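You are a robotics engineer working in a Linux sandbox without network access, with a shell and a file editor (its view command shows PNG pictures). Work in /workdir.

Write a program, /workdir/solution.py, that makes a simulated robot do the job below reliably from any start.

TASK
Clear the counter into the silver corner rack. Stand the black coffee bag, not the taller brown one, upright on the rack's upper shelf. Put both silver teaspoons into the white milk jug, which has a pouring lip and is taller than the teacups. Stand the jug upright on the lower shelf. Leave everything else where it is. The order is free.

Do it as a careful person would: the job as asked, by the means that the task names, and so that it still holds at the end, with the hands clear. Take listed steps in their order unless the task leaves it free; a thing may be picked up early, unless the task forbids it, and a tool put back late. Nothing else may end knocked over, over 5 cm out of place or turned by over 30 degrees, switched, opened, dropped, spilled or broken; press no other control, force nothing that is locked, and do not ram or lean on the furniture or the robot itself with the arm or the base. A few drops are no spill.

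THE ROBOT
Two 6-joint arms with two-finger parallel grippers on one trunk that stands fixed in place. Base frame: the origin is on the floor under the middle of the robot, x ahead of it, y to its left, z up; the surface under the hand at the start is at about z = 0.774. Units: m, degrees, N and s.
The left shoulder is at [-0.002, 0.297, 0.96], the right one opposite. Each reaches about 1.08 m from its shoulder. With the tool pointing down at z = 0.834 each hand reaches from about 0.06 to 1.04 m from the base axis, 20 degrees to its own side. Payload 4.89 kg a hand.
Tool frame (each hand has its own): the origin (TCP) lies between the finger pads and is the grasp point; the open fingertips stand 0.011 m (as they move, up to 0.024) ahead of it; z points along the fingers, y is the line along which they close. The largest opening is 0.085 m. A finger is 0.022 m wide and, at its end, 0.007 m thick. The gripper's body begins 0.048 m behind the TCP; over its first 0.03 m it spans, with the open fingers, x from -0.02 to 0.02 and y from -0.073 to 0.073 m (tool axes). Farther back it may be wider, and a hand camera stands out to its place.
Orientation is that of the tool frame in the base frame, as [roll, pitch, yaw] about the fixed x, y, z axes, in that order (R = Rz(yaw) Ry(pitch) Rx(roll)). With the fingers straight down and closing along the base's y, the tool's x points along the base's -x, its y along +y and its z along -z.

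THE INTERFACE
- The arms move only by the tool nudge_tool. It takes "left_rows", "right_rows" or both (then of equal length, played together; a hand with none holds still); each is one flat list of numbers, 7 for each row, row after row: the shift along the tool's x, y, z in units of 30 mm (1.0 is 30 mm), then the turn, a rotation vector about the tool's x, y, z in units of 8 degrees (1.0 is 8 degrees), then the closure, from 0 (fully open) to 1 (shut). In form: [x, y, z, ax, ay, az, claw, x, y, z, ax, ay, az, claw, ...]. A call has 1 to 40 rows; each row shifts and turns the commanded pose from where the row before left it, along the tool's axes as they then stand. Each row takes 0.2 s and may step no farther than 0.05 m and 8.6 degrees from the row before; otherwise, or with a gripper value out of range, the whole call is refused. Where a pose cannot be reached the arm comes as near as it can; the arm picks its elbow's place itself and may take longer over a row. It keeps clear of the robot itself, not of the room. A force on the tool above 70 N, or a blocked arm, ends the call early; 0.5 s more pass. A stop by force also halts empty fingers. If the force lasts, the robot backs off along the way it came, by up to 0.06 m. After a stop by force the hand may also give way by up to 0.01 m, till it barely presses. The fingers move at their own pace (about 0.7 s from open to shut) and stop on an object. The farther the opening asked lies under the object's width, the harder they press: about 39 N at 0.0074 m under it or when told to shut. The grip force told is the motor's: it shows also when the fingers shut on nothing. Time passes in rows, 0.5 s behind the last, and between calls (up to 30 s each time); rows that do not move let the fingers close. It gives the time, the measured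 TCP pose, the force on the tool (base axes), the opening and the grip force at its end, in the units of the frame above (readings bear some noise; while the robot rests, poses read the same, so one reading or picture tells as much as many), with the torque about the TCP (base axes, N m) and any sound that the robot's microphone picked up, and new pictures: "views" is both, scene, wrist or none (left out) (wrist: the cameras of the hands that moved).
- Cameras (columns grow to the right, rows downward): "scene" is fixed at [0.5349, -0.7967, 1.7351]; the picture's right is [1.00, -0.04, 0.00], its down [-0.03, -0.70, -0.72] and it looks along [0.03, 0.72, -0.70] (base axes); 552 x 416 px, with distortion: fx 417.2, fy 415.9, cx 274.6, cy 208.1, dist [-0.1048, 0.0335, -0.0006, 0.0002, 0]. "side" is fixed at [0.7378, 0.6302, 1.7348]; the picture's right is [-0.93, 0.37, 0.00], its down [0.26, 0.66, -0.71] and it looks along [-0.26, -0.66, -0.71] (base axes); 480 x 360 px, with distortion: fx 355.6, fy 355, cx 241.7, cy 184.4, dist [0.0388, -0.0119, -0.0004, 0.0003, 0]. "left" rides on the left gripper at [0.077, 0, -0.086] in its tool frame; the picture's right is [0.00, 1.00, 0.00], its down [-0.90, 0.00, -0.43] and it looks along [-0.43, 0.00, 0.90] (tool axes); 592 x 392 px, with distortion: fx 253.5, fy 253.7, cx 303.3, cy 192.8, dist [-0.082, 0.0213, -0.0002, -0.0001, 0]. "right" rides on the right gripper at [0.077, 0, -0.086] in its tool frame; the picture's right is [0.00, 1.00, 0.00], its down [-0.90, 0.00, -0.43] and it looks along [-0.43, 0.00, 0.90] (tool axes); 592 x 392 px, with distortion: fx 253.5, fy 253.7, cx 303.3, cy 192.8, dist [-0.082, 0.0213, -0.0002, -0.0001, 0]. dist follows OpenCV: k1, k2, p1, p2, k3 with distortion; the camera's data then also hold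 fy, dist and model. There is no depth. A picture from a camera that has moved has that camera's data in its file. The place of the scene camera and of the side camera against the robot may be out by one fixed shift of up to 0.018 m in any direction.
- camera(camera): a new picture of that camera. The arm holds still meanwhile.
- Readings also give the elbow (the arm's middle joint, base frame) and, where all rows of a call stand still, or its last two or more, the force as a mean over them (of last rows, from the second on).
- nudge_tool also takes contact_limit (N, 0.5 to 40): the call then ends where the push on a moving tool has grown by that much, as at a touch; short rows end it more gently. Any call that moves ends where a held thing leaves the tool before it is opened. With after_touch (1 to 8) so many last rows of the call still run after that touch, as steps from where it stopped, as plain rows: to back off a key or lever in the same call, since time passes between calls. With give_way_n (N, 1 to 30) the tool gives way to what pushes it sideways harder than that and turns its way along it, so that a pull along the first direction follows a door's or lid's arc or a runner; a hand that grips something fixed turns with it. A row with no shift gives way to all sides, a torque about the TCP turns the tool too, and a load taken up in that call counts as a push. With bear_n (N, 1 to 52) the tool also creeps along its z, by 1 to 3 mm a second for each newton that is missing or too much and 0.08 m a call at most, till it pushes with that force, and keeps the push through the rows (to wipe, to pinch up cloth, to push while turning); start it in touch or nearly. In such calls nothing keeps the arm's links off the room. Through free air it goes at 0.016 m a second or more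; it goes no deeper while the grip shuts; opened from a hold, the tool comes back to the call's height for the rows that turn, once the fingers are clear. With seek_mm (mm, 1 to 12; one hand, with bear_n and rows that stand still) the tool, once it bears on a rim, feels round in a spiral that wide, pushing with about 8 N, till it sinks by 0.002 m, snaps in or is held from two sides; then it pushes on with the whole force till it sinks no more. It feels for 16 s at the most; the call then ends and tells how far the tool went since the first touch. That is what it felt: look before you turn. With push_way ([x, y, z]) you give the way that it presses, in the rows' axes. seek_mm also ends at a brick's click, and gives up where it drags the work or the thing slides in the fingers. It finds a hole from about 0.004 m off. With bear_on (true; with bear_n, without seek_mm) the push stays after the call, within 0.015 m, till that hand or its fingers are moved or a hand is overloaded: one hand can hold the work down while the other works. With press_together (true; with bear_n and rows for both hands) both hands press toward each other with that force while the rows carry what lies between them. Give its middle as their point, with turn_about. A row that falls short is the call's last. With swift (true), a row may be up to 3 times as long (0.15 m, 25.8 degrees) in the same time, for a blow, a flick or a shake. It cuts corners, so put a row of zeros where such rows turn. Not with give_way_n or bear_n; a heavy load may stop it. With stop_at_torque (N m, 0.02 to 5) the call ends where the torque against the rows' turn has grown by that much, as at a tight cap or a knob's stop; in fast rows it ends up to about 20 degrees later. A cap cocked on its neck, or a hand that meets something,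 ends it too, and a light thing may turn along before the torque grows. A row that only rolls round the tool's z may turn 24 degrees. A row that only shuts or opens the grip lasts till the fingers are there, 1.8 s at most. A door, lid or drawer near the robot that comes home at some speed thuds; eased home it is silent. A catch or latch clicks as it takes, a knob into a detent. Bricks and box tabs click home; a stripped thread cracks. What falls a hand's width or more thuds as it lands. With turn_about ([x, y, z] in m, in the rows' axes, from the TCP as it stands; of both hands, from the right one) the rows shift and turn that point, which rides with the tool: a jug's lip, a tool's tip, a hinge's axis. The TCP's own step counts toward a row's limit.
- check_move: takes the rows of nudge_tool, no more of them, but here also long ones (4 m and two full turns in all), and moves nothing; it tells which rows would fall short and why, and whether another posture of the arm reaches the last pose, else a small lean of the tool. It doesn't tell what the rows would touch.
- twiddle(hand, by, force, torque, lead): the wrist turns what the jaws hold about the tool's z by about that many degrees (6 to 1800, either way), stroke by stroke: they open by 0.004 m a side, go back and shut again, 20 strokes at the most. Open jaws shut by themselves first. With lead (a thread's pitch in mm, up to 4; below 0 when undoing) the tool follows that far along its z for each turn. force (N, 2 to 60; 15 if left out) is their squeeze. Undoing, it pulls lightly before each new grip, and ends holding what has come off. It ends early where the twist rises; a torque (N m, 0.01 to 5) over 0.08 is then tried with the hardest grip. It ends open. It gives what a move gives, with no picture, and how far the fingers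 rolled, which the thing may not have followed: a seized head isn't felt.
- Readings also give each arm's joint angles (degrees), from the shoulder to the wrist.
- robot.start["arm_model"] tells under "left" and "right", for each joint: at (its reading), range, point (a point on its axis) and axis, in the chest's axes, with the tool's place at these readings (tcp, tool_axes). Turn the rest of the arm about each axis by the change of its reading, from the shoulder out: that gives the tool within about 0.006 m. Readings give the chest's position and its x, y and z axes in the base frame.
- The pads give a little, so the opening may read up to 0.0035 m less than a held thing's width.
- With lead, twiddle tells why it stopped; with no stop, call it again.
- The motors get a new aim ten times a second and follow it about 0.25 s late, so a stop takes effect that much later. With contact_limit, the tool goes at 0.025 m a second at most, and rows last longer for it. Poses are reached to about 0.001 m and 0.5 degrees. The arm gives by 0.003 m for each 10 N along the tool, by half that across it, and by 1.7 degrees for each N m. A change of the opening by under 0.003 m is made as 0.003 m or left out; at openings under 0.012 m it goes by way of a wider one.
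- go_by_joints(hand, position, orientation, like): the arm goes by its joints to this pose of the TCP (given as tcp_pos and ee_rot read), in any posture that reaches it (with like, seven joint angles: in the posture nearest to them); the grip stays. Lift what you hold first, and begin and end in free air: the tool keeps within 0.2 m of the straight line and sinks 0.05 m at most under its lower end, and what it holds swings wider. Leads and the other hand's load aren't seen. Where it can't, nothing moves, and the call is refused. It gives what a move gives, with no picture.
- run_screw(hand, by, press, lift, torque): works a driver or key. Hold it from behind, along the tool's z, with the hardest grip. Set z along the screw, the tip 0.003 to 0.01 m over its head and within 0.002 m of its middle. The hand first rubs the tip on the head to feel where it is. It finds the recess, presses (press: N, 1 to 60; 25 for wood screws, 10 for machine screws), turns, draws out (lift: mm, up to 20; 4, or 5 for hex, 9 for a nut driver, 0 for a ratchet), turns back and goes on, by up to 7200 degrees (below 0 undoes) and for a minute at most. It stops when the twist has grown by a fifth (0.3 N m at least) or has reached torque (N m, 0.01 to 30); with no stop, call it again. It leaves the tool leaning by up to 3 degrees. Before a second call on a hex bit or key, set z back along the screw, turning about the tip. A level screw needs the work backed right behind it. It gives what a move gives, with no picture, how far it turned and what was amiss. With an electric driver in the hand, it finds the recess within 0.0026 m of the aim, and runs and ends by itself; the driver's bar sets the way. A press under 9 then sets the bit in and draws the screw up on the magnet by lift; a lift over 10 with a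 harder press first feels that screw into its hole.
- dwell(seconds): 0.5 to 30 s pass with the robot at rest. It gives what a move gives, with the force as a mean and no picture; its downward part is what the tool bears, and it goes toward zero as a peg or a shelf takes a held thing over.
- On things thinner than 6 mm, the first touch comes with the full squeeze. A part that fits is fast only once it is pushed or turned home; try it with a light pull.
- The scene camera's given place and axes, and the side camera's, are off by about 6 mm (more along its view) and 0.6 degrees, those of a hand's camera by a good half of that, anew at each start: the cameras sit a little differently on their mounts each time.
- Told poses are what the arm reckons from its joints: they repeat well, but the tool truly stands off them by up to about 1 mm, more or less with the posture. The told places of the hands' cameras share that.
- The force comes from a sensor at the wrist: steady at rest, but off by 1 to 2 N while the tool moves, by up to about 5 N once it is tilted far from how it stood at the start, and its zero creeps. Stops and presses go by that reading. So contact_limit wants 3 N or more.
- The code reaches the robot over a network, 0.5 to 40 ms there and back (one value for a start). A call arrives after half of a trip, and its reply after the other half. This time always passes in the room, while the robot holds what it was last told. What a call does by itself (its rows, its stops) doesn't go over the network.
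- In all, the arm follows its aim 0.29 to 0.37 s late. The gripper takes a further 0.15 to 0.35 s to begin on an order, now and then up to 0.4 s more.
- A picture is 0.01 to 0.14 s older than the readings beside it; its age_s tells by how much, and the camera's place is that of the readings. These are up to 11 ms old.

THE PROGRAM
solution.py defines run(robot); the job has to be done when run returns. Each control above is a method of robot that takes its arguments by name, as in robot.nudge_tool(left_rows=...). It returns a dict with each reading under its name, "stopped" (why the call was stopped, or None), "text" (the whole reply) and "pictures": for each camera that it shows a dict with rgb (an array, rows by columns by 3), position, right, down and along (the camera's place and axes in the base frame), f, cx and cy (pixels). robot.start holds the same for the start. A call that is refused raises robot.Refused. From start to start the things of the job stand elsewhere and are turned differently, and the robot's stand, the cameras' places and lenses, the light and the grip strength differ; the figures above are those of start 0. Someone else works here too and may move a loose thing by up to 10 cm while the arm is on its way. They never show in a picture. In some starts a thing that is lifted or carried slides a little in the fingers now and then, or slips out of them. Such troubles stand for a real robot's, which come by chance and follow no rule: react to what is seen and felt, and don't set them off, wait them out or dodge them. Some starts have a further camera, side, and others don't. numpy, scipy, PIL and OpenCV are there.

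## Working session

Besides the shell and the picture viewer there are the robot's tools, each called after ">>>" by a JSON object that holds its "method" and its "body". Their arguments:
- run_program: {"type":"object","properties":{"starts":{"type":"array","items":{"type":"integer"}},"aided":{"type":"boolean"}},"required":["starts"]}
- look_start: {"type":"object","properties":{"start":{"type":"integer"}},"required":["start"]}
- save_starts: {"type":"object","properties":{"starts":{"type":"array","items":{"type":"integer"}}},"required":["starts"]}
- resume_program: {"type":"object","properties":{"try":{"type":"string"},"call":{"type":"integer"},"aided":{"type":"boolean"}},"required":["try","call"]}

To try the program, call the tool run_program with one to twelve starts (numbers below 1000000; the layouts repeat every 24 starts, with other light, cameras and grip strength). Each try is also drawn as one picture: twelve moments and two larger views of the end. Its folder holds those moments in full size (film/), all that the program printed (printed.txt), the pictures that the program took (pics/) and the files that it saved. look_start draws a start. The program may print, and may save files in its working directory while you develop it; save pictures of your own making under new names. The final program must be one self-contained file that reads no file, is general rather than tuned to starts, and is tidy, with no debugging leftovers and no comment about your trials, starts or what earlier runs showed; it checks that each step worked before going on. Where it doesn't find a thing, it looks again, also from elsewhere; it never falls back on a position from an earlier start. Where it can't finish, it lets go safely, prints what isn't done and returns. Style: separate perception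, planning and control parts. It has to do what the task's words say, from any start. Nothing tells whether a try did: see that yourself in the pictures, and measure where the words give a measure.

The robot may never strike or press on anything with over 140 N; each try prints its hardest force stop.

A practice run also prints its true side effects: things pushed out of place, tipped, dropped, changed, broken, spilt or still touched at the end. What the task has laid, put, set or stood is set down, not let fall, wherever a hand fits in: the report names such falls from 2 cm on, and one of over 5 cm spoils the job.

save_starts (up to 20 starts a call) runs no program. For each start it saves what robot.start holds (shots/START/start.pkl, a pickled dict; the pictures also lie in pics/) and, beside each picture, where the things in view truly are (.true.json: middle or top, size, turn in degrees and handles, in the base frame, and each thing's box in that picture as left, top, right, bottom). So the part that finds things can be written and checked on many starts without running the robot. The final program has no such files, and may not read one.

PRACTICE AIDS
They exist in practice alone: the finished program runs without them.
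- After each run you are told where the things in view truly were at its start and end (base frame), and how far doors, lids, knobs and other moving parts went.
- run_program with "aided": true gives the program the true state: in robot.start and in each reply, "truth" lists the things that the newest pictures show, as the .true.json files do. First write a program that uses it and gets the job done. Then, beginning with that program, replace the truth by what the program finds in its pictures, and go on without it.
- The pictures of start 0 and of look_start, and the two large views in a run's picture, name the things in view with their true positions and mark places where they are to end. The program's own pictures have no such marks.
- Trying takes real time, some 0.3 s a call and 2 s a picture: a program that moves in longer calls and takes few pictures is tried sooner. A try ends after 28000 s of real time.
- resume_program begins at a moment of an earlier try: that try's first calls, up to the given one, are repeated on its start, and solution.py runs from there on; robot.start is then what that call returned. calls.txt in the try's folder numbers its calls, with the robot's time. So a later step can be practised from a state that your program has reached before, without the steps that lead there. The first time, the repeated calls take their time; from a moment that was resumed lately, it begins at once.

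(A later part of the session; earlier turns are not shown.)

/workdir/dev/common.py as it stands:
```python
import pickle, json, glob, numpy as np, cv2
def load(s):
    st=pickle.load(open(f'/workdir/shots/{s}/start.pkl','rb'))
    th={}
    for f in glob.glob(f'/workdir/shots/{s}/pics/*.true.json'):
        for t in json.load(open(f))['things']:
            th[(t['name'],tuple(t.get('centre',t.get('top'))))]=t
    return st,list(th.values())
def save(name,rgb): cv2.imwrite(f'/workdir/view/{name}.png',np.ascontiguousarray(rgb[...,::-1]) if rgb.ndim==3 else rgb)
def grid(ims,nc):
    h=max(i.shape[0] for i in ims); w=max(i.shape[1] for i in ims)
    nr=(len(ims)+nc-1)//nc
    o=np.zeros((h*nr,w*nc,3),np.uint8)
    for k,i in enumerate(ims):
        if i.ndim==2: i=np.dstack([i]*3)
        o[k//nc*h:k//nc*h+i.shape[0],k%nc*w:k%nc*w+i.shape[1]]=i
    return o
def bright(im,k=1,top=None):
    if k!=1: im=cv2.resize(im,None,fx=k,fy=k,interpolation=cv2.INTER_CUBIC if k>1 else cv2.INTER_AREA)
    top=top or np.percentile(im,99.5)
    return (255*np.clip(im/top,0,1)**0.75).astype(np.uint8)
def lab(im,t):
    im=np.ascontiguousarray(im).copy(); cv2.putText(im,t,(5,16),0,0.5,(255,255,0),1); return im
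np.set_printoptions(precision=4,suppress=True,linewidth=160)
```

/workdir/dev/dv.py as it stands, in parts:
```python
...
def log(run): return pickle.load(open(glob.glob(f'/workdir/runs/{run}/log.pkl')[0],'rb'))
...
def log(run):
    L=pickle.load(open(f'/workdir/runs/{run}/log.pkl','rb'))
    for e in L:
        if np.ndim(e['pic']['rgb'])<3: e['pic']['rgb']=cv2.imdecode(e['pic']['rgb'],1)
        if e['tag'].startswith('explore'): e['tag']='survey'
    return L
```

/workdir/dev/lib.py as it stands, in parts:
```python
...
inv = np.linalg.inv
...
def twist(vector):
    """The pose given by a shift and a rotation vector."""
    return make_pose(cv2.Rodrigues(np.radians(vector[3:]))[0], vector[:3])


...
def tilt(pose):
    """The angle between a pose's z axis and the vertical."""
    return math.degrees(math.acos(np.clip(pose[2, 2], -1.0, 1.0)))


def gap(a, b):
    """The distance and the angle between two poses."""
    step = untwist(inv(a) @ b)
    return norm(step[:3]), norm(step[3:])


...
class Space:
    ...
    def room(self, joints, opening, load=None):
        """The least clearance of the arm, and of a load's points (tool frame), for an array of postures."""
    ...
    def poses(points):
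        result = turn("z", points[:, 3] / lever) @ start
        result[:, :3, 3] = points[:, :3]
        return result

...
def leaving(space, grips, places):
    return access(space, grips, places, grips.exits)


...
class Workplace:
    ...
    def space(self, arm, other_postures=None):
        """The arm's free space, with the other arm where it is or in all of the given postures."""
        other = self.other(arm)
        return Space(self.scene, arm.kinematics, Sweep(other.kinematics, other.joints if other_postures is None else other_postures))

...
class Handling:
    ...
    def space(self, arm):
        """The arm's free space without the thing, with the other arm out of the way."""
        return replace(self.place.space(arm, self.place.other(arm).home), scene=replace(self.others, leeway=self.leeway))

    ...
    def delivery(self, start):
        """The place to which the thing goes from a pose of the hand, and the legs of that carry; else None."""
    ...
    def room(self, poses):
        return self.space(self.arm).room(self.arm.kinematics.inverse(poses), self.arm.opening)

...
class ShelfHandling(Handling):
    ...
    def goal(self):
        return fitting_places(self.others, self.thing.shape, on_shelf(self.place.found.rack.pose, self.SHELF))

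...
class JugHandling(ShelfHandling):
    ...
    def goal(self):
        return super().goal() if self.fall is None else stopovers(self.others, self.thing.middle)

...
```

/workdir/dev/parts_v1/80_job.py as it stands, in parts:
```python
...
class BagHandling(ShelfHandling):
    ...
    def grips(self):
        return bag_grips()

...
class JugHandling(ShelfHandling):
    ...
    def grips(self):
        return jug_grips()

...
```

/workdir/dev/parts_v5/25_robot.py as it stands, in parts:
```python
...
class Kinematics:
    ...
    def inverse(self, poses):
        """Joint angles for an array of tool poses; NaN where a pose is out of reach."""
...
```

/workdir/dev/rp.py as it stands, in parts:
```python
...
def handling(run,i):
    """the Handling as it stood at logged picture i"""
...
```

```bash
cd /workdir; sed -n '1,/== teaspoon/p' runs/046_start181/trace.txt | head -90 | cut -c1-170 | sed 's/  */ /g'; echo ------; sed -n '/== teaspoon/,$p' runs/046_start176/trace.txt | head -42 | cut -c1-190 | sed 's/  */ /g'; sed -n '/== milk/,$p' runs/046_start176/trace.txt | cut -c1-190 | sed 's/  */ /g'
```

```text
39s/45 find_rack 12 (array([ 0.885, -0.048, 0.775]), -91.3)
39s/88 #11 find_bags ['0.76/5.1 [ 0.951 -0.295 0.775] 59']
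39s/132 #11 find_bags ['0.76/3.8 [ 0.961 -0.484 0.775] -91']
39s/132 #11 track_bag 0.76/5.1 moved 1 true-seen [-1. 3. 0.] yaw 0 tilt 0/0
39s/171 #11 find_jugs ['0.57/8.4 [0.571 0.014 0.776] 92']
39s/192 #11 find_spoons ['0.89/5.6 [0.434 0.401 0.775] 128', '0.89/7.2 [ 0.313 -0.097 0.775] 10']
39s/192 rack [ 0.885 -0.048 0.775] -1.3 wall 0.142
39s/204 == black coffee bag
39s/209 plan right 7.9 [ 0.72 -0.14 -0.68]
39s/252 push right 1.9 (array([ 0.952, -0.296]), 59, array([ 0.957, -0.269]), 29)
76s/272 #12 track_bag 0.75/1.0 moved 1 true-seen [-0. 4. 0.] yaw -0 tilt 0/0
83s/278 #13 track_bag 0.76/1.0 moved 1 true-seen [-0. 4. 0.] yaw -0 tilt 0/0
114s/314 #16 find_bags ['0.54/2.5 [ 0.942 -0.27 0.775] 39']
114s/314 #16 track_bag 0.61/2.6 moved 2 true-seen [ 1. 10. -2.] yaw -5 tilt None/0 top 0.227
114s/315 plan right 0.9 [ 0.85 -0.03 -0.53]
114s/315 delivery (array([ 0.885, -0.048, 1.038]), 59, 3)
130s/326 #17 track_bag 0.55/0.5 moved 7 true-seen [-1. 3. -2.] yaw -1 tilt None/0 top 0.227
135s/330 #18 track_bag 0.53/0.5 moved 8 true-seen [-1. 3. -2.] yaw -1 tilt None/0 top 0.227
137s/334 #19 track_bag 0.59/0.4 moved 7 true-seen [-2. 4. -2.] yaw -3 tilt None/0 top 0.227
139s/338 #20 track_bag 0.52/0.3 moved 9 true-seen [-4. 2. -2.] yaw -6 tilt None/0 top 0.227
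142s/344 #21 track_bag 0.51/0.2 moved 9 true-seen [-3. 4. -2.] yaw -8 tilt None/0 top 0.229
145s/358 grip 5.8 44 Fz -0.9
145s/358 delivery (array([ 0.885, -0.048, 1.038]), 59, 3)
154s/390 grip 5.2 44 Fz -5.6
162s/419 grip 2.8 42 Fz -4.3
162s/420 #22 held 0.38/0.8 [-19. -11. -5. 1. -36. -0.] true-seen [10. 3. 16.] yaw 1 tilt None/36 top 0.226
162s/420 TROUBLE it has slid in the fingers in look_ahead
167s/434 grip 4.0 38 Fz -4.4
167s/434 delivery None
167s/434 TROUBLE there is no way to its place in 
168s/438 grip 4.8 38 Fz -4.8
168s/439 delivery (array([ 0.44 , -0.28 , 0.775]), 90, 4)
177s/469 grip 3.5 38 Fz -5.0
191s/515 grip 4.4 38 Fz -1.7
191s/516 #23 held 0.47/0.8 [-21. -9. 9. -1. -36. -1.] true-seen [-5. 6. 14.] yaw 1 tilt None/1 top 0.243
202s/547 TROUBLE nothing bears it there in set_down
203s/550 grip 3.8 38 Fz 0.3
208s/564 delivery (array([ 0.365, -0.205, 0.775]), 120, 2)
214s/580 grip 4.0 38 Fz -1.5
218s/593 grip 4.1 38 Fz 0.3
218s/595 #24 held 0.59/0.9 [ -8. 2. 7. 2. -38. 0.] true-seen [-1. 16. 1.] yaw -3 tilt None/2 top 0.232
218s/595 TROUBLE it has slid in the fingers in look_ahead
219s/599 grip 4.1 38 Fz 0.2
219s/599 delivery (array([ 0.44 , -0.28 , 0.775]), 90, 2)
223s/612 grip 3.7 38 Fz 0.3
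227s/626 grip 3.8 38 Fz -1.3
227s/626 #25 held 0.55/0.9 [-10. 1. 6. 1. -38. -0.] true-seen [-1. 16. 3.] yaw 1 tilt None/0 top 0.230
236s/653 stop stopped in row 24 (right hand): the force on the tool changed by as much as was asked; the [1.1, -1.2, 1.0] 0.0381
237s/657 grip 3.6 38 Fz 0.8
237s/657 down dz -8.3 open 0.0381
242s/672 #27 stirred 0.32
247s/687 #29 stirred 0.08
251s/693 #30 track_bag 0.36/0.9 moved 15 true-seen [-16. 32. -5.] yaw 3 tilt None/0 top 0.224
251s/695 plan right 0.8 [ 0.91 -0.02 -0.42]
251s/697 delivery (array([ 0.885, -0.048, 1.038]), 59, 6)
266s/710 #31 track_bag 0.52/0.9 moved 15 true-seen [-6. 23. -5.] yaw 11 tilt None/0 top 0.224
270s/714 #32 track_bag 0.53/0.9 moved 14 true-seen [-8. 24. -5.] yaw 11 tilt None/0 top 0.224
272s/718 #33 track_bag 0.35/0.9 moved 11 true-seen [ 3. 24. -7.] yaw -8 tilt None/0 top 0.216
275s/723 #34 track_bag 0.30/0.8 moved 6 true-seen [ 9. 26. -13.] yaw -12 tilt None/0 top 0.199
277s/729 #35 track_bag 0.29/0.8 moved 13 true-seen [ 35. 25. -26.] yaw -21 tilt None/0 top 0.172
280s/738 grip 3.7 44 Fz 4.3
280s/740 delivery (array([ 0.885, -0.048, 1.038]), 59, 6)
288s/766 stop stopped in row 9 (right hand): the held thing left the tool; the commanded pose is now the [0.4, -1.0, -0.8] 0.0418
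288s/766 TROUBLE stopped in row 9 (right hand): the held thing left the tool; the commanded pose is now the measured in 
304s/807 grip 2.8 12 Fz 0.2
304s/807 delivery (array([ 0.885, -0.048, 1.038]), 59, 6)
306s/812 grip 2.6 12 Fz 0.2
308s/815 stop stopped in row 5 (right hand): the held thing left the tool; the commanded pose is now the [1.4, -1.2, 1.1] 0.0109
308s/815 TROUBLE stopped in row 5 (right hand): the held thing left the tool; the commanded pose is now the measured in 
309s/817 grip 0.0 11 Fz 0.5
314s/829 #37 stirred 0.00
327s/849 #40 find_bags []
370s/886 #50 find_bags ['0.41/1.1 [ 0.309 -0.813 0.775] -15', '0.32/3.1 [ 0.428 -0.221 0.775] 119']
370s/886 #50 track_bag 0.41/1.1 moved 1 true-seen [-64. 642. -56.] yaw 108 tilt None/0 top 0.125
370s/886 #50 track_bag 0.32/3.1 moved 0 true-seen [ 43. -12. -56.] yaw -26 tilt None/0 top 0.125
370s/887 plan right 1.3 [-0.85 -0.03 -0.53]
370s/888 delivery (array([ 0.885, -0.048, 1.038]), -121, 5)
383s/897 #51 track_bag 0.03/1.0 moved 10 true-seen [ 11. 645. -56.] yaw 102 tilt None/0 top 0.125
383s/897 TROUBLE it is not where it was expected in take
399s/910 #54 find_bags []
448s/951 #64 find_bags ['0.45/1.4 [ 0.214 -0.419 0.775] -88', '0.39/1.0 [ 0.31 -0.813 0.775] -16', '0.32/1.0 [0.192 0.39 0.775] -44']
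448s/951 #64 track_bag 0.44/1.4 moved 1 true-seen [-235. 211. -56.] yaw -179 tilt None/0 top 0.125
448s/951 #64 track_bag 0.40/1.0 moved 1 true-seen [-60. 642. -56.] yaw 108 tilt None/0 top 0.125
448s/951 #64 track_bag 0.34/1.0 moved 3 true-seen [ 538. -281. -56.] yaw 133 tilt None/0 top 0.125
448s/951 plan None inf 
448s/969 push None inf None
448s/969 TROUBLE neither hand can get at it in 
481s/995 #67 find_bags ['0.31/2.8 [ 0.438 -0.227 0.775] -76']
481s/995 #67 track_bag 0.32/2.8 moved 2 true-seen [-53. -12. -56.] yaw 171 tilt None/0 top 0.125
481s/996 plan right 0.9 [-0.91 -0.02 -0.42]
------
134s/389 == teaspoon
134s/389 plan left 11.0 [ 0.34 -0.23 -0.91]
134s/394 plan left 7.0 [ 0.09 -0. -1. ]
134s/394 delivery (array([ 0.455, -0.205, 0.765]), -90, 3)
151s/405 #21 track_spoon 0.85/1.0 moved 2 true-seen [ 1. 1. -2.] yaw -1 tilt 0/0
154s/407 #22 track_spoon 0.81/1.0 moved 1 true-seen [ 2. 1. -2.] yaw -0 tilt 0/0
156s/409 #23 track_spoon 0.78/1.0 moved 2 true-seen [-0. 1. -2.] yaw -2 tilt 0/0
158s/411 #24 track_spoon 0.71/1.0 moved 1 true-seen [ 0. 0. -2.] yaw -1 tilt 0/0
161s/413 stop stopped in row 11 (left hand): the force on the tool changed by as much as was asked; the [0.7, 0.0, -0.3] 0.0182
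164s/415 delivery (array([ 0.455, -0.205, 0.765]), -90, 3)
172s/422 stop stopped in row 14 (left hand): the held thing left the tool; the commanded pose is now the [0.5, 0.6, -0.4] 0.0
172s/422 TROUBLE stopped in row 14 (left hand): the held thing left the tool; the commanded pose is now the measured in 
192s/439 #27 find_spoons ['0.90/3.0 [ 0.417 -0.215 0.765] -3']
192s/439 plan left 11.0 [ 0.34 -0.23 -0.91]
192s/444 plan left 7.1 [ 0. -0. -1.]
192s/444 delivery (array([0.652, 0.005, 0.841]), 163, 2)
215s/459 #28 track_spoon 0.75/1.0 moved 2 true-seen [ 1. 1. -1.] yaw -3 tilt 13/0
217s/461 #29 track_spoon 0.70/1.0 moved 0 true-seen [ 1. 1. -1.] yaw -3 tilt 13/0
220s/463 #30 track_spoon 0.68/1.0 moved 1 true-seen [-0. 1. -1.] yaw -3 tilt 13/0
222s/465 #31 track_spoon 0.56/1.0 moved 2 true-seen [-2. 2. -1.] yaw -5 tilt 13/0
225s/467 stop stopped in row 11 (left hand): the force on the tool changed by as much as was asked; the [1.6, -0.1, -0.3] 0.0182
228s/470 delivery (array([0.652, 0.005, 0.841]), 163, 2)
243s/486 stop stopped in row 40 (left hand): the held thing left the tool; the commanded pose is now the [-0.2, 0.0, -0.9] 0.0
243s/486 TROUBLE stopped in row 40 (left hand): the held thing left the tool; the commanded pose is now the measured in 
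263s/504 #34 find_spoons []
306s/543 #44 find_spoons ['0.61/2.5 [0.911 0.078 0.765] -168']
306s/543 plan None inf 
306s/545 plan None inf 
306s/545 TROUBLE neither hand can get at it in 
329s/564 #47 find_spoons []
379s/611 #57 find_spoons []
379s/611 TROUBLE it is nowhere to be seen in relocate
400s/629 #60 find_spoons []
449s/673 #70 find_spoons []
449s/673 TROUBLE it is nowhere to be seen in relocate
470s/691 #73 find_spoons []
515s/729 #83 find_spoons ['0.63/2.5 [0.915 0.078 0.765] -167']
515s/730 plan None inf 
515s/731 plan None inf 
515s/731 TROUBLE neither hand can get at it in 
538s/749 #86 find_spoons ['0.61/1.3 [0.916 0.074 0.765] -168']
538s/749 plan None inf 
1466s/1572 == milk jug
1480s/1587 #259 find_jugs ['0.49/3.0 [0.643 0.007 0.765] 81']
1480s/1590 plan right 5.1 [ 0.75 -0.43 -0.5 ]
1480s/1592 delivery (array([ 0.916, -0.075, 0.778]), 81, 6)
1499s/1610 #260 track_jug 0.40/1.0 moved 5 true-seen [-2. 3. -2.] yaw -1 tilt 0/0
1501s/1612 #261 track_jug 0.47/1.0 moved 3 true-seen [-1. 1. -3.] yaw -2 tilt 0/0
1503s/1615 #262 track_jug 0.54/1.0 moved 2 true-seen [-1. 3. -3.] yaw 2 tilt 0/0
1505s/1618 #263 track_jug 0.58/0.8 moved 3 true-seen [-2. 3. -3.] yaw 2 tilt 0/0
1507s/1623 delivery (array([ 0.916, -0.075, 0.778]), 81, 6)
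1528s/1661 #265 held 0.51/1.3 [20. 0. 8. -0. 4. 0.] true-seen [ 2. 1. -2.] yaw 3 tilt 4/4
1528s/1661 TROUBLE it has slid in the fingers in look_ahead
1528s/1662 delivery None
1528s/1662 TROUBLE there is no way to its place in 
1528s/1662 delivery (array([ 0.845, -0.28 , 0.765]), 120, 3)
1538s/1683 #267 held 0.38/1.1 [18. 1. 9. -0. 3. 0.] true-seen [-0. 0. -3.] yaw 3 tilt 1/1
1545s/1695 stop stopped in row 13 (right hand): the force on the tool changed by as much as was asked; the [-2.9, -3.7, 1.7] 0.0608
1545s/1695 down dz 1.9 open 0.0608
1552s/1705 #269 track_jug 0.37/2.0 moved 2 true-seen [ 0. -1. -2.] yaw 1 tilt 0/0
1552s/1708 plan right 8.7 [ 0.75 -0.43 -0.5 ]
1552s/1709 delivery (array([ 0.916, -0.075, 0.778]), 81, 4)
1564s/1726 #270 track_jug 0.34/1.0 moved 4 true-seen [-3. 1. -2.] yaw 1 tilt 0/0
1567s/1729 #271 track_jug 0.43/1.0 moved 2 true-seen [-2. 1. -2.] yaw 0 tilt 0/0
1569s/1733 #272 track_jug 0.43/1.0 moved 1 true-seen [ 1. -0. -2.] yaw 0 tilt 0/0
1571s/1736 #273 track_jug 0.50/0.8 moved 1 true-seen [-0. 1. -2.] yaw 1 tilt 0/0
1573s/1739 delivery (array([ 0.916, -0.075, 0.778]), 81, 3)
1590s/1766 #275 held 0.44/0.9 [ 1. -0. -1. -0. 1. 0.] true-seen [ 1. 1. -1.] yaw 1 tilt 1/1
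1606s/1798 stop stopped in row 15 (right hand): the force on the tool changed by as much as was asked; the [-2.0, -1.7, 0.4] 0.0688
1606s/1798 down dz 0.1 open 0.0688
1613s/1804 #277 track_jug 0.44/1.2 moved 2 true-seen [ 3. 0. -1.] yaw 0 tilt 0/0
1626s/1815 end
```

```bash
cd /workdir/dev; export OMP_NUM_THREADS=1; cat sheet.py; python sheet.py 46_188:42,43,47,48,49,50,52,53,54,55,56,57; python - <<'E'
from dv import *
L=log('046_start188')
for i in range(41,58): print(i,[(np.round(t['centre'],3).tolist(),t.get('tilt')) for t in L[i]['truth'] if t['name']=='teaspoon'])
E
```

```text
"""sheet.py run:i,j run:k ... [-k scale] [-c cols]: logged pictures side by side"""
import sys
from dv import *
a=sys.argv[1:]; k=1; c=2
if '-k' in a: i=a.index('-k'); k=float(a[i+1]); del a[i:i+2]
if '-c' in a: i=a.index('-c'); c=int(a[i+1]); del a[i:i+2]
ims=[]
for s in a:
    run,ids=s.split(':'); n,st=run.split('_'); L=log(f'{int(n):03d}_start{st}')
    ims+=[lab(bright(L[int(i)]['pic']['rgb'],k),f"{run} #{i} {L[int(i)]['tag']}") for i in ids.split(',')]
save('sheet',grid(ims,c))
41 [([0.535, -0.099, 0.857], 89), ([0.501, -0.248, 0.782], 18)]
42 [([0.518, -0.11, 0.849], 72), ([0.501, -0.248, 0.782], 18)]
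43 [([0.518, -0.11, 0.849], 72), ([0.501, -0.248, 0.782], 18), ([0.518, -0.11, 0.849], 72), ([0.501, -0.248, 0.782], 18)]
44 [([0.518, -0.11, 0.849], 72), ([0.501, -0.248, 0.782], 18)]
45 [([0.518, -0.11, 0.849], 72), ([0.501, -0.248, 0.782], 18)]
46 [([0.518, -0.11, 0.849], 72), ([0.501, -0.248, 0.782], 18)]
47 [([0.518, -0.11, 0.849], 72), ([0.501, -0.248, 0.782], 18)]
48 [([0.518, -0.11, 0.849], 72), ([0.501, -0.248, 0.782], 18)]
49 [([0.518, -0.11, 0.849], 72), ([0.501, -0.248, 0.782], 18)]
50 [([0.518, -0.11, 0.849], 72), ([0.501, -0.248, 0.782], 18)]
51 [([0.518, -0.11, 0.849], 72), ([0.501, -0.248, 0.782], 18)]
52 [([0.518, -0.11, 0.849], 72), ([0.501, -0.248, 0.782], 18)]
53 [([0.518, -0.11, 0.849], 72), ([0.501, -0.248, 0.782], 18)]
54 [([0.654, -0.22, 0.926], 73), ([0.501, -0.248, 0.782], 18)]
55 [([0.654, -0.22, 0.926], 73), ([0.501, -0.248, 0.782], 18), ([0.654, -0.22, 0.926], 73), ([0.501, -0.248, 0.782], 18)]
56 [([0.832, -0.159, 0.862], 72), ([0.501, -0.248, 0.782], 18)]
57 [([0.832, -0.159, 0.862], 72), ([0.501, -0.248, 0.782], 18), ([0.832, -0.159, 0.862], 72), ([0.501, -0.248, 0.782], 18)]
```

```bash
cd /workdir/dev; export OMP_NUM_THREADS=1; python sheet.py 46_188:28,29,30,35,36,38,39,41,43 -c 3; python - <<'E'
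from dv import *
L=log('046_start188')
for i in range(26,42): print(i,L[i]['cam'],[(np.round(t['centre'],3).tolist(),t.get('tilt')) for t in L[i]['truth'] if t['name']=='teaspoon'][:2])
E
grep -n "def find_handle" -A28 parts/34_things.py
```

```text
26 left [([0.461, 0.005, 0.782], 0), ([0.531, -0.104, 0.964], 86)]
27 right [([0.461, 0.005, 0.782], 0), ([0.531, -0.104, 0.964], 86)]
28 right [([0.461, 0.005, 0.782], 0), ([0.53, -0.106, 0.852], 89)]
29 left [([0.461, 0.005, 0.782], 0), ([0.521, -0.118, 0.85], 76)]
30 right [([0.461, 0.005, 0.782], 0), ([0.521, -0.118, 0.85], 76)]
31 left [([0.461, 0.005, 0.782], 0), ([0.521, -0.118, 0.85], 76)]
32 left [([0.461, 0.005, 0.782], 0), ([0.521, -0.118, 0.85], 76)]
33 left [([0.461, 0.005, 0.782], 0), ([0.521, -0.118, 0.85], 76)]
34 left [([0.461, 0.005, 0.782], 0), ([0.521, -0.118, 0.85], 76)]
35 right [([0.53, -0.104, 1.004], 86), ([0.521, -0.118, 0.85], 76)]
36 left [([0.53, -0.104, 1.004], 86), ([0.521, -0.118, 0.85], 76)]
37 right [([0.53, -0.104, 1.004], 86), ([0.521, -0.118, 0.85], 76)]
38 right [([0.53, -0.104, 1.0], 89), ([0.501, -0.248, 0.782], 18)]
39 left [([0.53, -0.104, 1.0], 89), ([0.501, -0.248, 0.782], 18)]
40 right [([0.53, -0.104, 1.0], 89), ([0.501, -0.248, 0.782], 18)]
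41 right [([0.535, -0.099, 0.857], 89), ([0.501, -0.248, 0.782], 18)]
197:def find_handle(views, jug):
198-    """The fit of a spoon that leans in the jug, by its handle over the rim."""
199-    options = lattice(np.arange(0.0, 360.0, 4.0), (0.019, 0.023, 0.027, 0.031), (8, 13, 18, 23, 28), span(12, 6)).reshape(-1, 4)
200-    azimuth, radius, lean, skew = options.T
201-    at_rim = np.tile(shift(z=JUG.mouth[0, 2]), (len(options), 1, 1))
202-    at_rim[:, 0, 3] = radius
203-    poses = jug @ turn("z", azimuth) @ at_rim @ turn("x", skew) @ turn("y", 90 + lean) @ shift(0.028, 0.0, -0.007)
204-    points = apply(poses, lattice(np.linspace(-0.066, -0.022, 12), (-0.003, 0.003), [0.007]).reshape(-1, 3))
205-    match, seen = np.zeros((2, len(poses)))
206-    for view in views:
207-        pixels = view.project(points)
208-        clear = sample(view.clear, pixels)
209-        match -= (clear * (sample(view.edges, pixels) * doubled(unit(pixels[:, -2] - pixels[:, 0]))[:, None]).sum(-1)).mean(1)
210-        seen += clear.mean(1)
211-    best = np.argmax(match / (seen + 0.3))
212-    return Fit(poses[best], match[best] / (seen[best] + 0.1), seen[best])
213-
214-
215-def fit_jug(views, shape, pose):
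216-    """Refine the pose of the jug or its body, be it standing or fallen."""
217-    if tilt(pose) < 1:
218-        return fit_standing(views, shape, pose)
219-    return fit_edges(views, shape, lambda values: pose @ shift(*shape.middle) @ twist(values * LOOSE) @ shift(*-shape.middle), 6,
220-                     (5, 4, 4, 3, 2, 2))
221-
222-
223-def track_jug(views, pose):
224-    views = [view.no_finer_than(0.0009, pose[:3, 3]) for view in views]
225-    return fit_jug(views, JUG, best_match(views, JUG, [pose], level_offsets(0.006, 0.002)))
```

View /workdir/view/sheet.png

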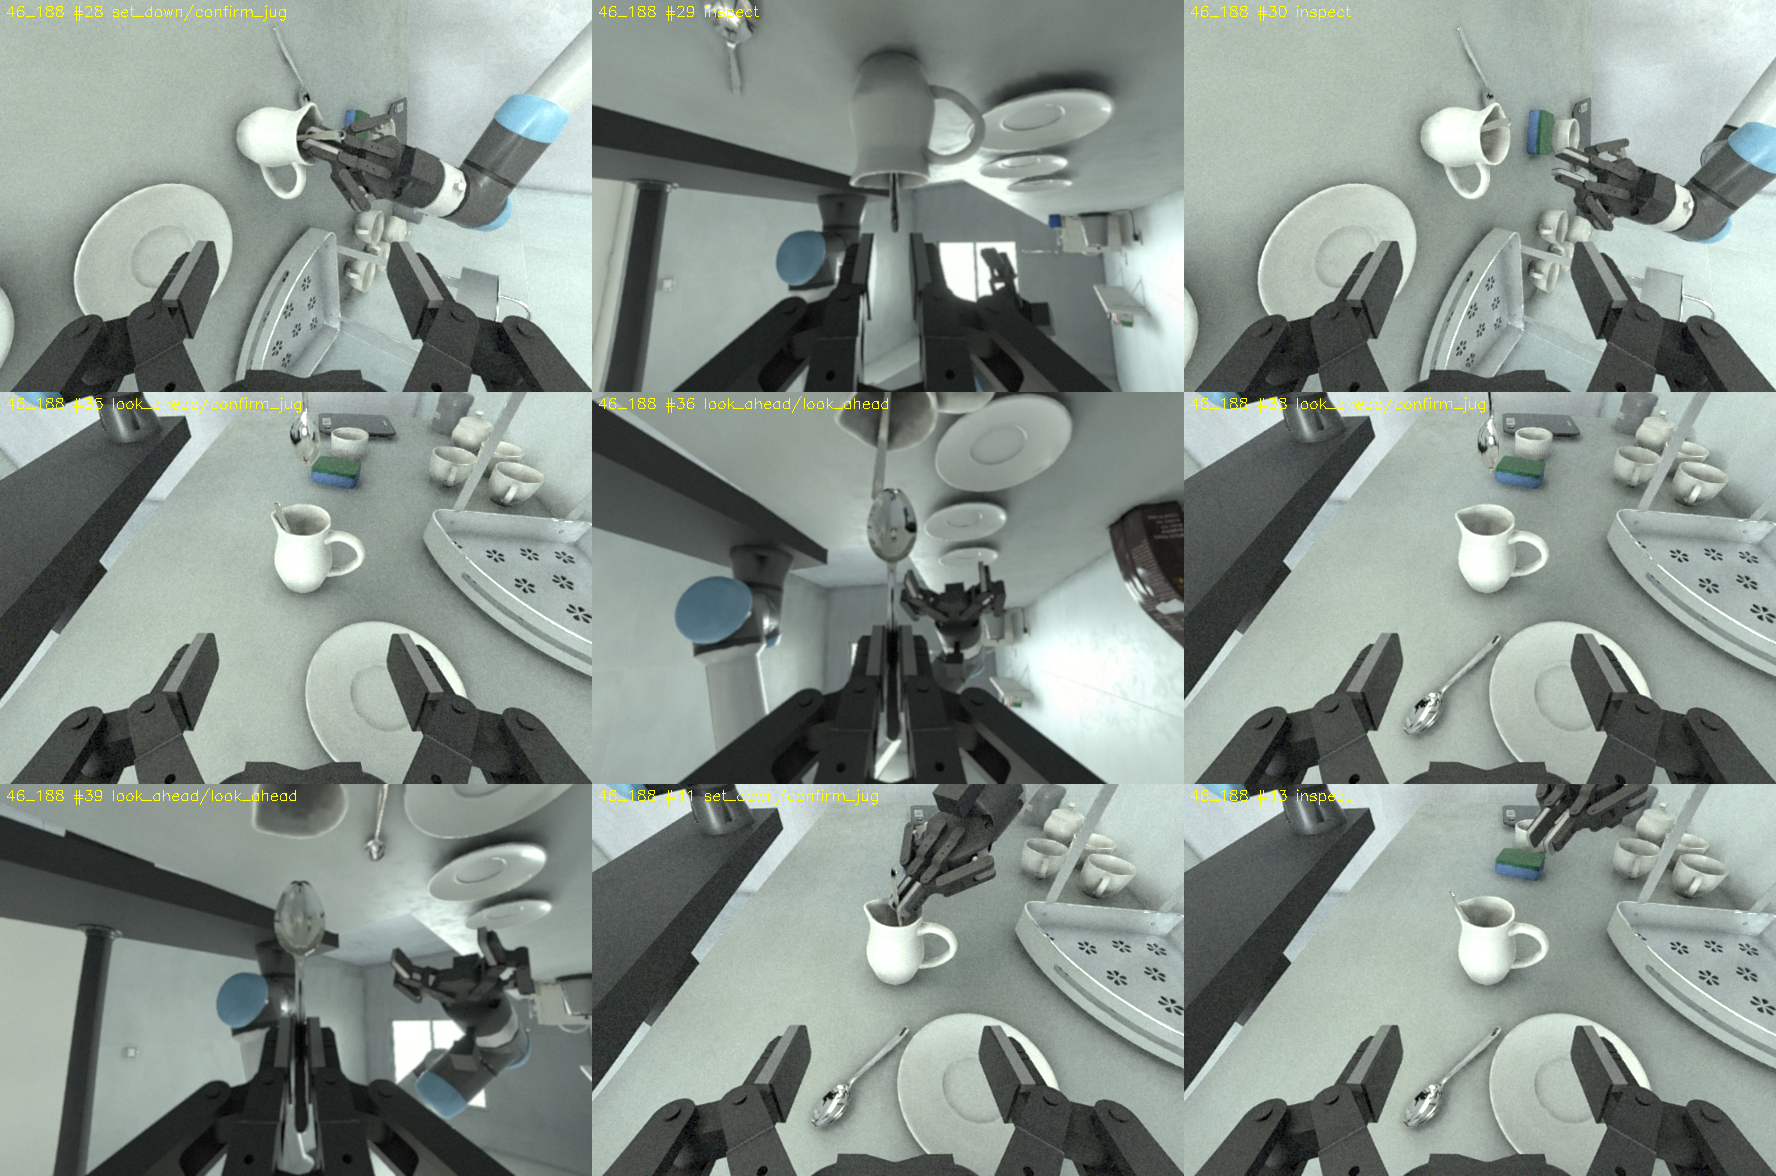

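```bash
cd /workdir/dev; export OMP_NUM_THREADS=1; python sheet.py 46_181:21,22,23,24,25,26,27,29,30,32,33,35 -c 3
```

```text
(no output)
```

View /workdir/view/sheet.png

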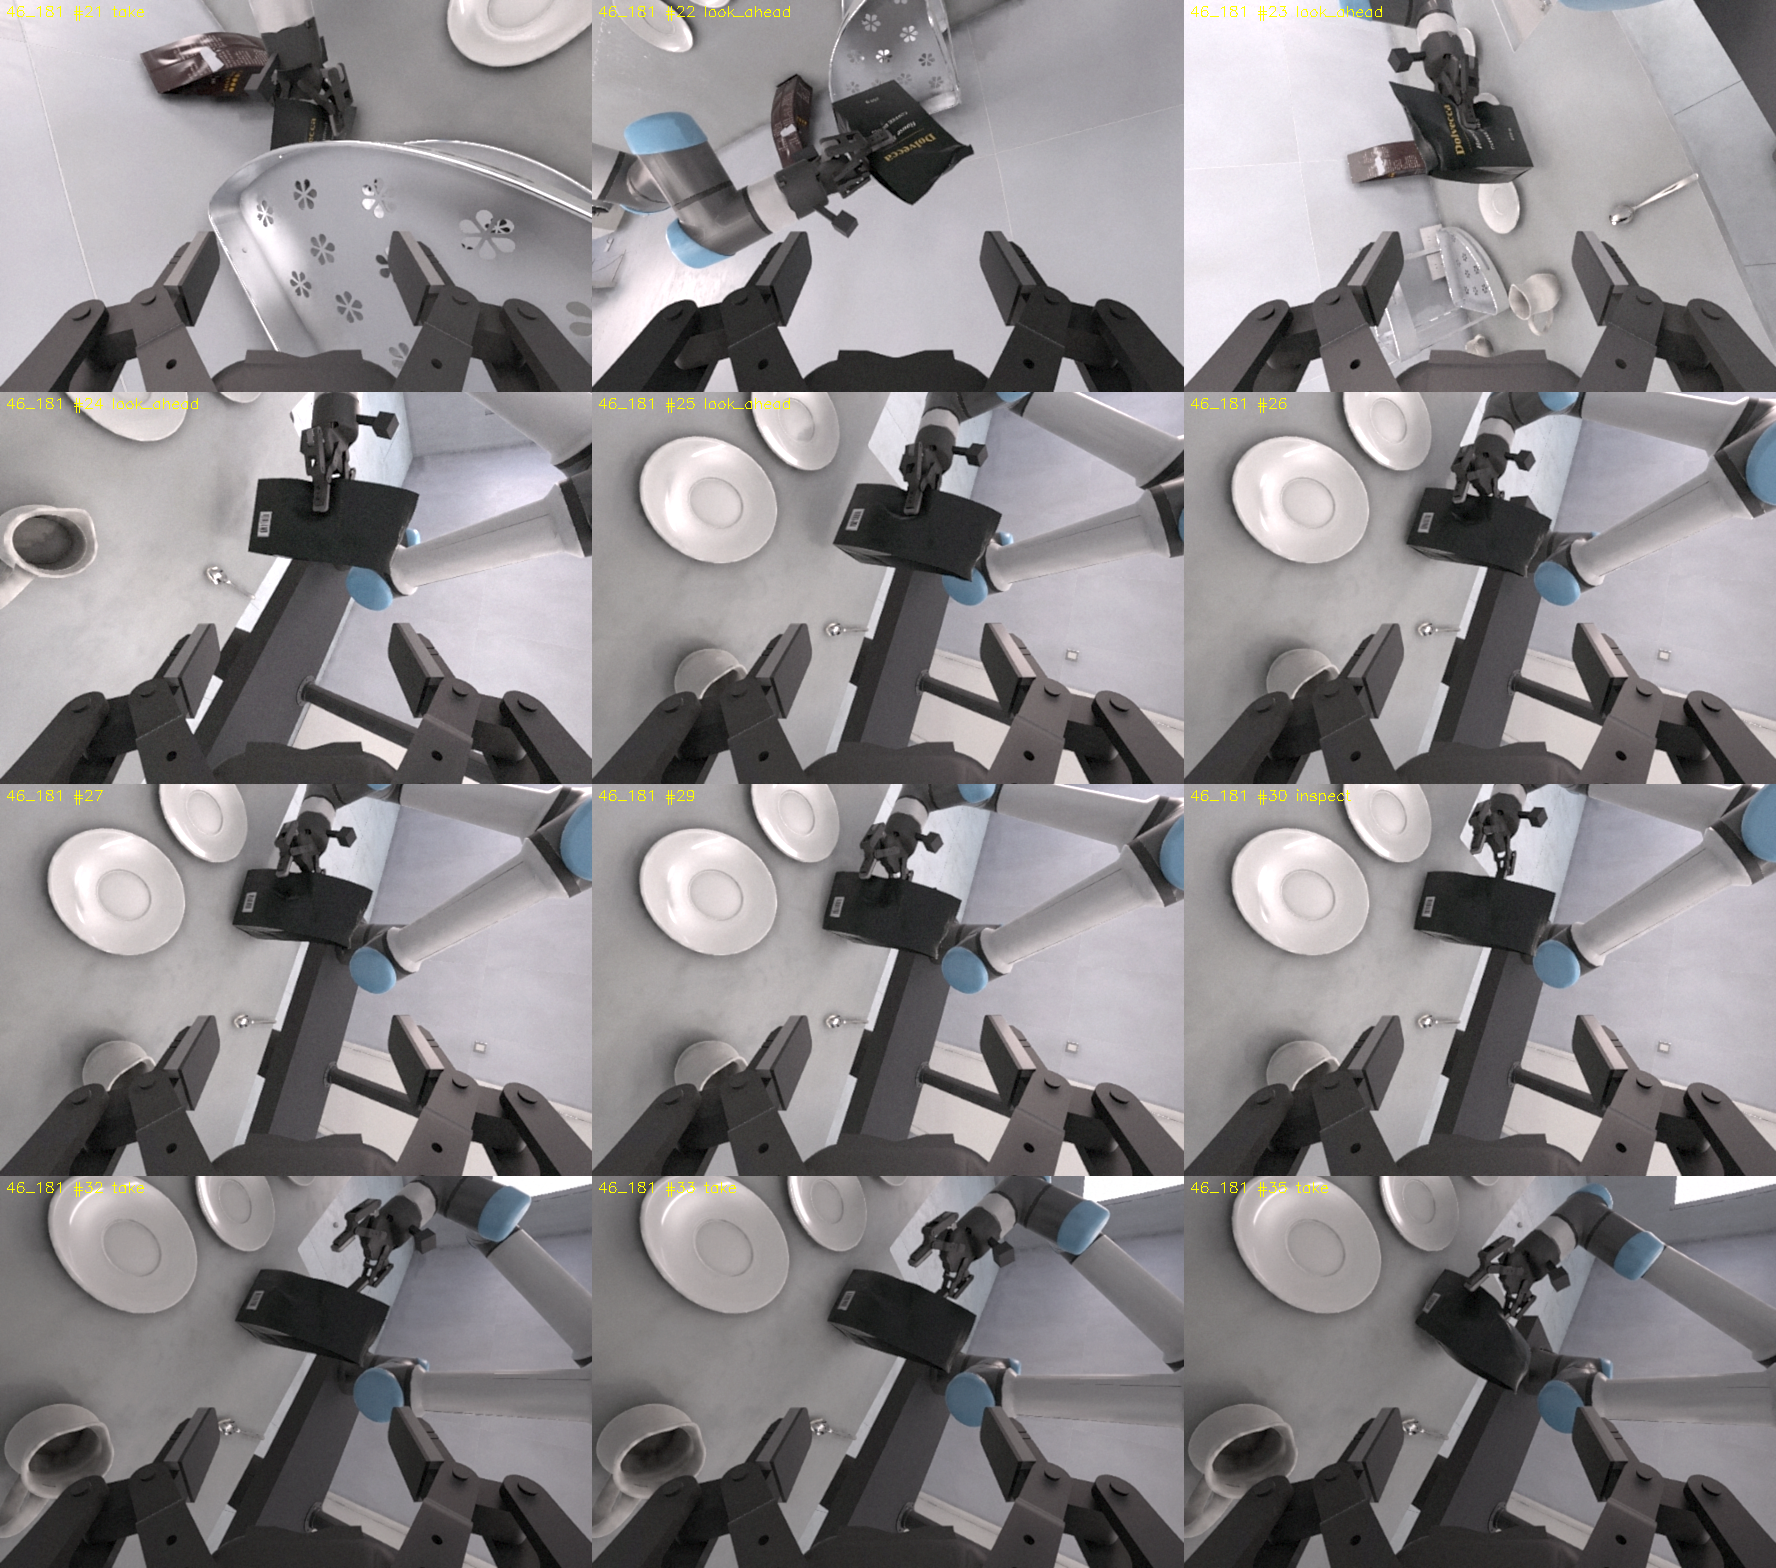

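```bash
cd /workdir/dev; export OMP_NUM_THREADS=1; ./build.sh -; sed -n '/^class Kinematics/,$p' parts/25_robot.py; cat > t64.py <<'E'
from rp import *
W,e,h=handling('46_181',22); h.arm=a=W.arms['right']; hold=inv(e['expect'])@a.pose
h.choice=int(np.argmin([sum(gap(p,hold)) for p in h.grips.poses])); N=h.grips.poses[h.choice]; print(N)
G=h.goal(); print(len(G.poses)); sp=h.space(a)
for ang in(0,-10,-20,-25,-30,-36,-45,-55):
    h.hold=N@inv(twist(np.array([-.019*ang/-36,0,0,0,ang,0]))); g=h.grip; c=leaving(sp,g,G)[:,0]; P=G.poses@h.hold; q=a.kinematics.inverse(P)
    print(ang,'slant',round(180-tilt(h.hold)),h.hold[:3,3],'finite',np.isfinite(c).sum(),round(c.min(),1),'ik',(~np.isnan(q).any(1)).sum(),'room',sp.room(q,.085).max().round(3),bool(h.delivery(a.pose)))
E
python t64.py
```

```text
class Kinematics:
    """One arm's closed-form kinematics, elbow up and wrist unflipped. The left arm mirrors the right."""

    def __init__(self, hand, model, chest):
        self.mirror = np.diag([1.0, 1.0 if hand == "right" else -1.0, 1.0, 1.0])
        base, shoulder, _, elbow, wrist1, wrist2, wrist3 = np.array(model["point"])
        across, outward = np.array(model["axis"])[[1, 5]]
        self.base = chest @ shift(*base) @ self.mirror
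        self.upper = norm(np.cross(elbow - shoulder, across))
        self.fore = norm(np.cross(wrist1 - elbow, across))
        self.aside = abs((wrist2 - base) @ across)
        self.link = abs((wrist3 - wrist2) @ outward)
        self.tool = norm(np.cross(np.array(model["tcp"]) - wrist2, outward))
        self.limits = np.delete(np.array(model["range"]), 2, axis=0) + (4.0, -4.0)
        self.limits[2:4, 0] = (12.0, 25.0)
        self.limits[4] = (18.0, 143.0)

    def frames(self, joints):
        q = np.moveaxis(np.asarray(joints, float), -1, 0)
        upper = self.base @ turn("z", q[0]) @ turn("y", q[1])
        fore = upper @ shift(z=self.upper) @ turn("y", q[2])
        wrist = fore @ shift(z=self.fore) @ turn("y", -q[3])
        tool = wrist @ shift(self.link, self.aside) @ turn("x", 90 - q[4]) @ TOOL_DOWN @ turn("z", q[5])
        return upper, fore, wrist, tool @ shift(z=self.tool) @ self.mirror

    def forward(self, joints):
        return self.frames(joints)[-1]

    def inverse(self, poses):
        """Joint angles for an array of tool poses; NaN where a pose is out of reach."""
        local = inv(self.base) @ poses @ self.mirror @ shift(z=-self.tool)
        x, y, z = np.moveaxis(local[..., :3, 3], -1, 0)
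        with np.errstate(invalid="ignore"):
            radial = np.sqrt(x * x + y * y - self.aside ** 2)
            pan = np.degrees(np.arctan2(y, x) - np.arctan2(self.aside, radial))
            local = turn("z", -pan) @ local
            swing = np.degrees(np.arccos(local[..., 1, 2]))
            pitch = np.arctan2(-local[..., 0, 2], -local[..., 2, 2])
            radial, z = radial - self.link * np.cos(pitch), z + self.link * np.sin(pitch)
            bend = np.arccos((radial ** 2 + z ** 2 - self.upper ** 2 - self.fore ** 2) / (2 * self.upper * self.fore))
        lean = np.arctan2(radial, z) - np.arctan2(self.fore * np.sin(bend), self.upper + self.fore * np.cos(bend))
        lean, bend, pitch = np.degrees([lean, bend, pitch])
        rest = np.swapaxes(turn("y", pitch) @ turn("x", 90 - swing) @ TOOL_DOWN, -1, -2) @ local
        roll = np.degrees(np.arctan2(rest[..., 1, 0], rest[..., 0, 0]))
        joints = np.stack([pan, lean, bend, wrap(lean + bend - pitch - 100) + 100, swing, roll], axis=-1)
        allowed = ((joints >= self.limits[:, 0]) & (joints <= self.limits[:, 1])).all(-1, keepdims=True)
        return np.where(allowed, joints, np.nan)

    def strain(self, joints):
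        """A cost that grows as joints near their limits."""
        room = np.minimum(joints - self.limits[:, 0], self.limits[:, 1] - joints)
        return np.maximum(3 / np.maximum(room - 3, 0.01) - 0.18, 0).sum(-1)

    def balls(self, joints, opening):
        """Centres and radii of the balls that cover the hand and, with a margin, the arm."""
        upper, fore, wrist, tool = self.frames(joints)
        links = [(tool, hand_balls(opening)),
                 (tool, [(0, 0, z - self.tool, 0.055) for z in (0.01, -0.035)]),
                 (wrist, [(0, y, 0, 0.058) for y in (-0.01, 0.04, 0.085)]),
                 (wrist, [(x, self.aside, 0, 0.055) for x in (-0.035, 0.005, 0.05)]),
                 (fore, [(0, 0.007, z, 0.06) for z in np.linspace(0.05, self.fore - 0.05, 6)]),
                 (fore, [(0, y, 0, 0.075) for y in (0.01, 0.08, 0.15)]),
                 (upper, [(0, 0.138, z, 0.07) for z in np.linspace(0.2, self.upper - 0.07, 3)])]
        centres = np.concatenate([apply(frame, np.array(balls)[:, :3]) for frame, balls in links], axis=-2)
        return centres, np.concatenate([np.array(balls)[:, 3] for _, balls in links])

[[ 0.53   0.     0.848 -0.028]
 [ 0.044 -0.999 -0.028  0.004]
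 [ 0.847  0.052 -0.529  0.103]
 [ 0.     0.     0.     1.   ]]
180
0 slant 58 [-0.028  0.004  0.103] finite 53 0.6 ik 57 room 0.062 True
-10 slant 68 [-0.026  0.005  0.108] finite 42 0.7 ik 42 room 0.058 True
-20 slant 78 [-0.025  0.005  0.114] finite 17 1.3 ik 22 room 0.053 True
-25 slant 83 [-0.026  0.005  0.116] finite 10 3.6 ik 10 room 0.05 True
-30 slant 88 [-0.027  0.005  0.119] finite 0 inf ik 0 room -1.0 False
-36 slant 94 [-0.029  0.005  0.122] finite 0 inf ik 0 room -1.0 False
-45 slant 103 [-0.033  0.005  0.126] finite 9 4.6 ik 19 room 0.025 True
-55 slant 113 [-0.039  0.006  0.13 ] finite 8 10.2 ik 31 room 0.019 True
```

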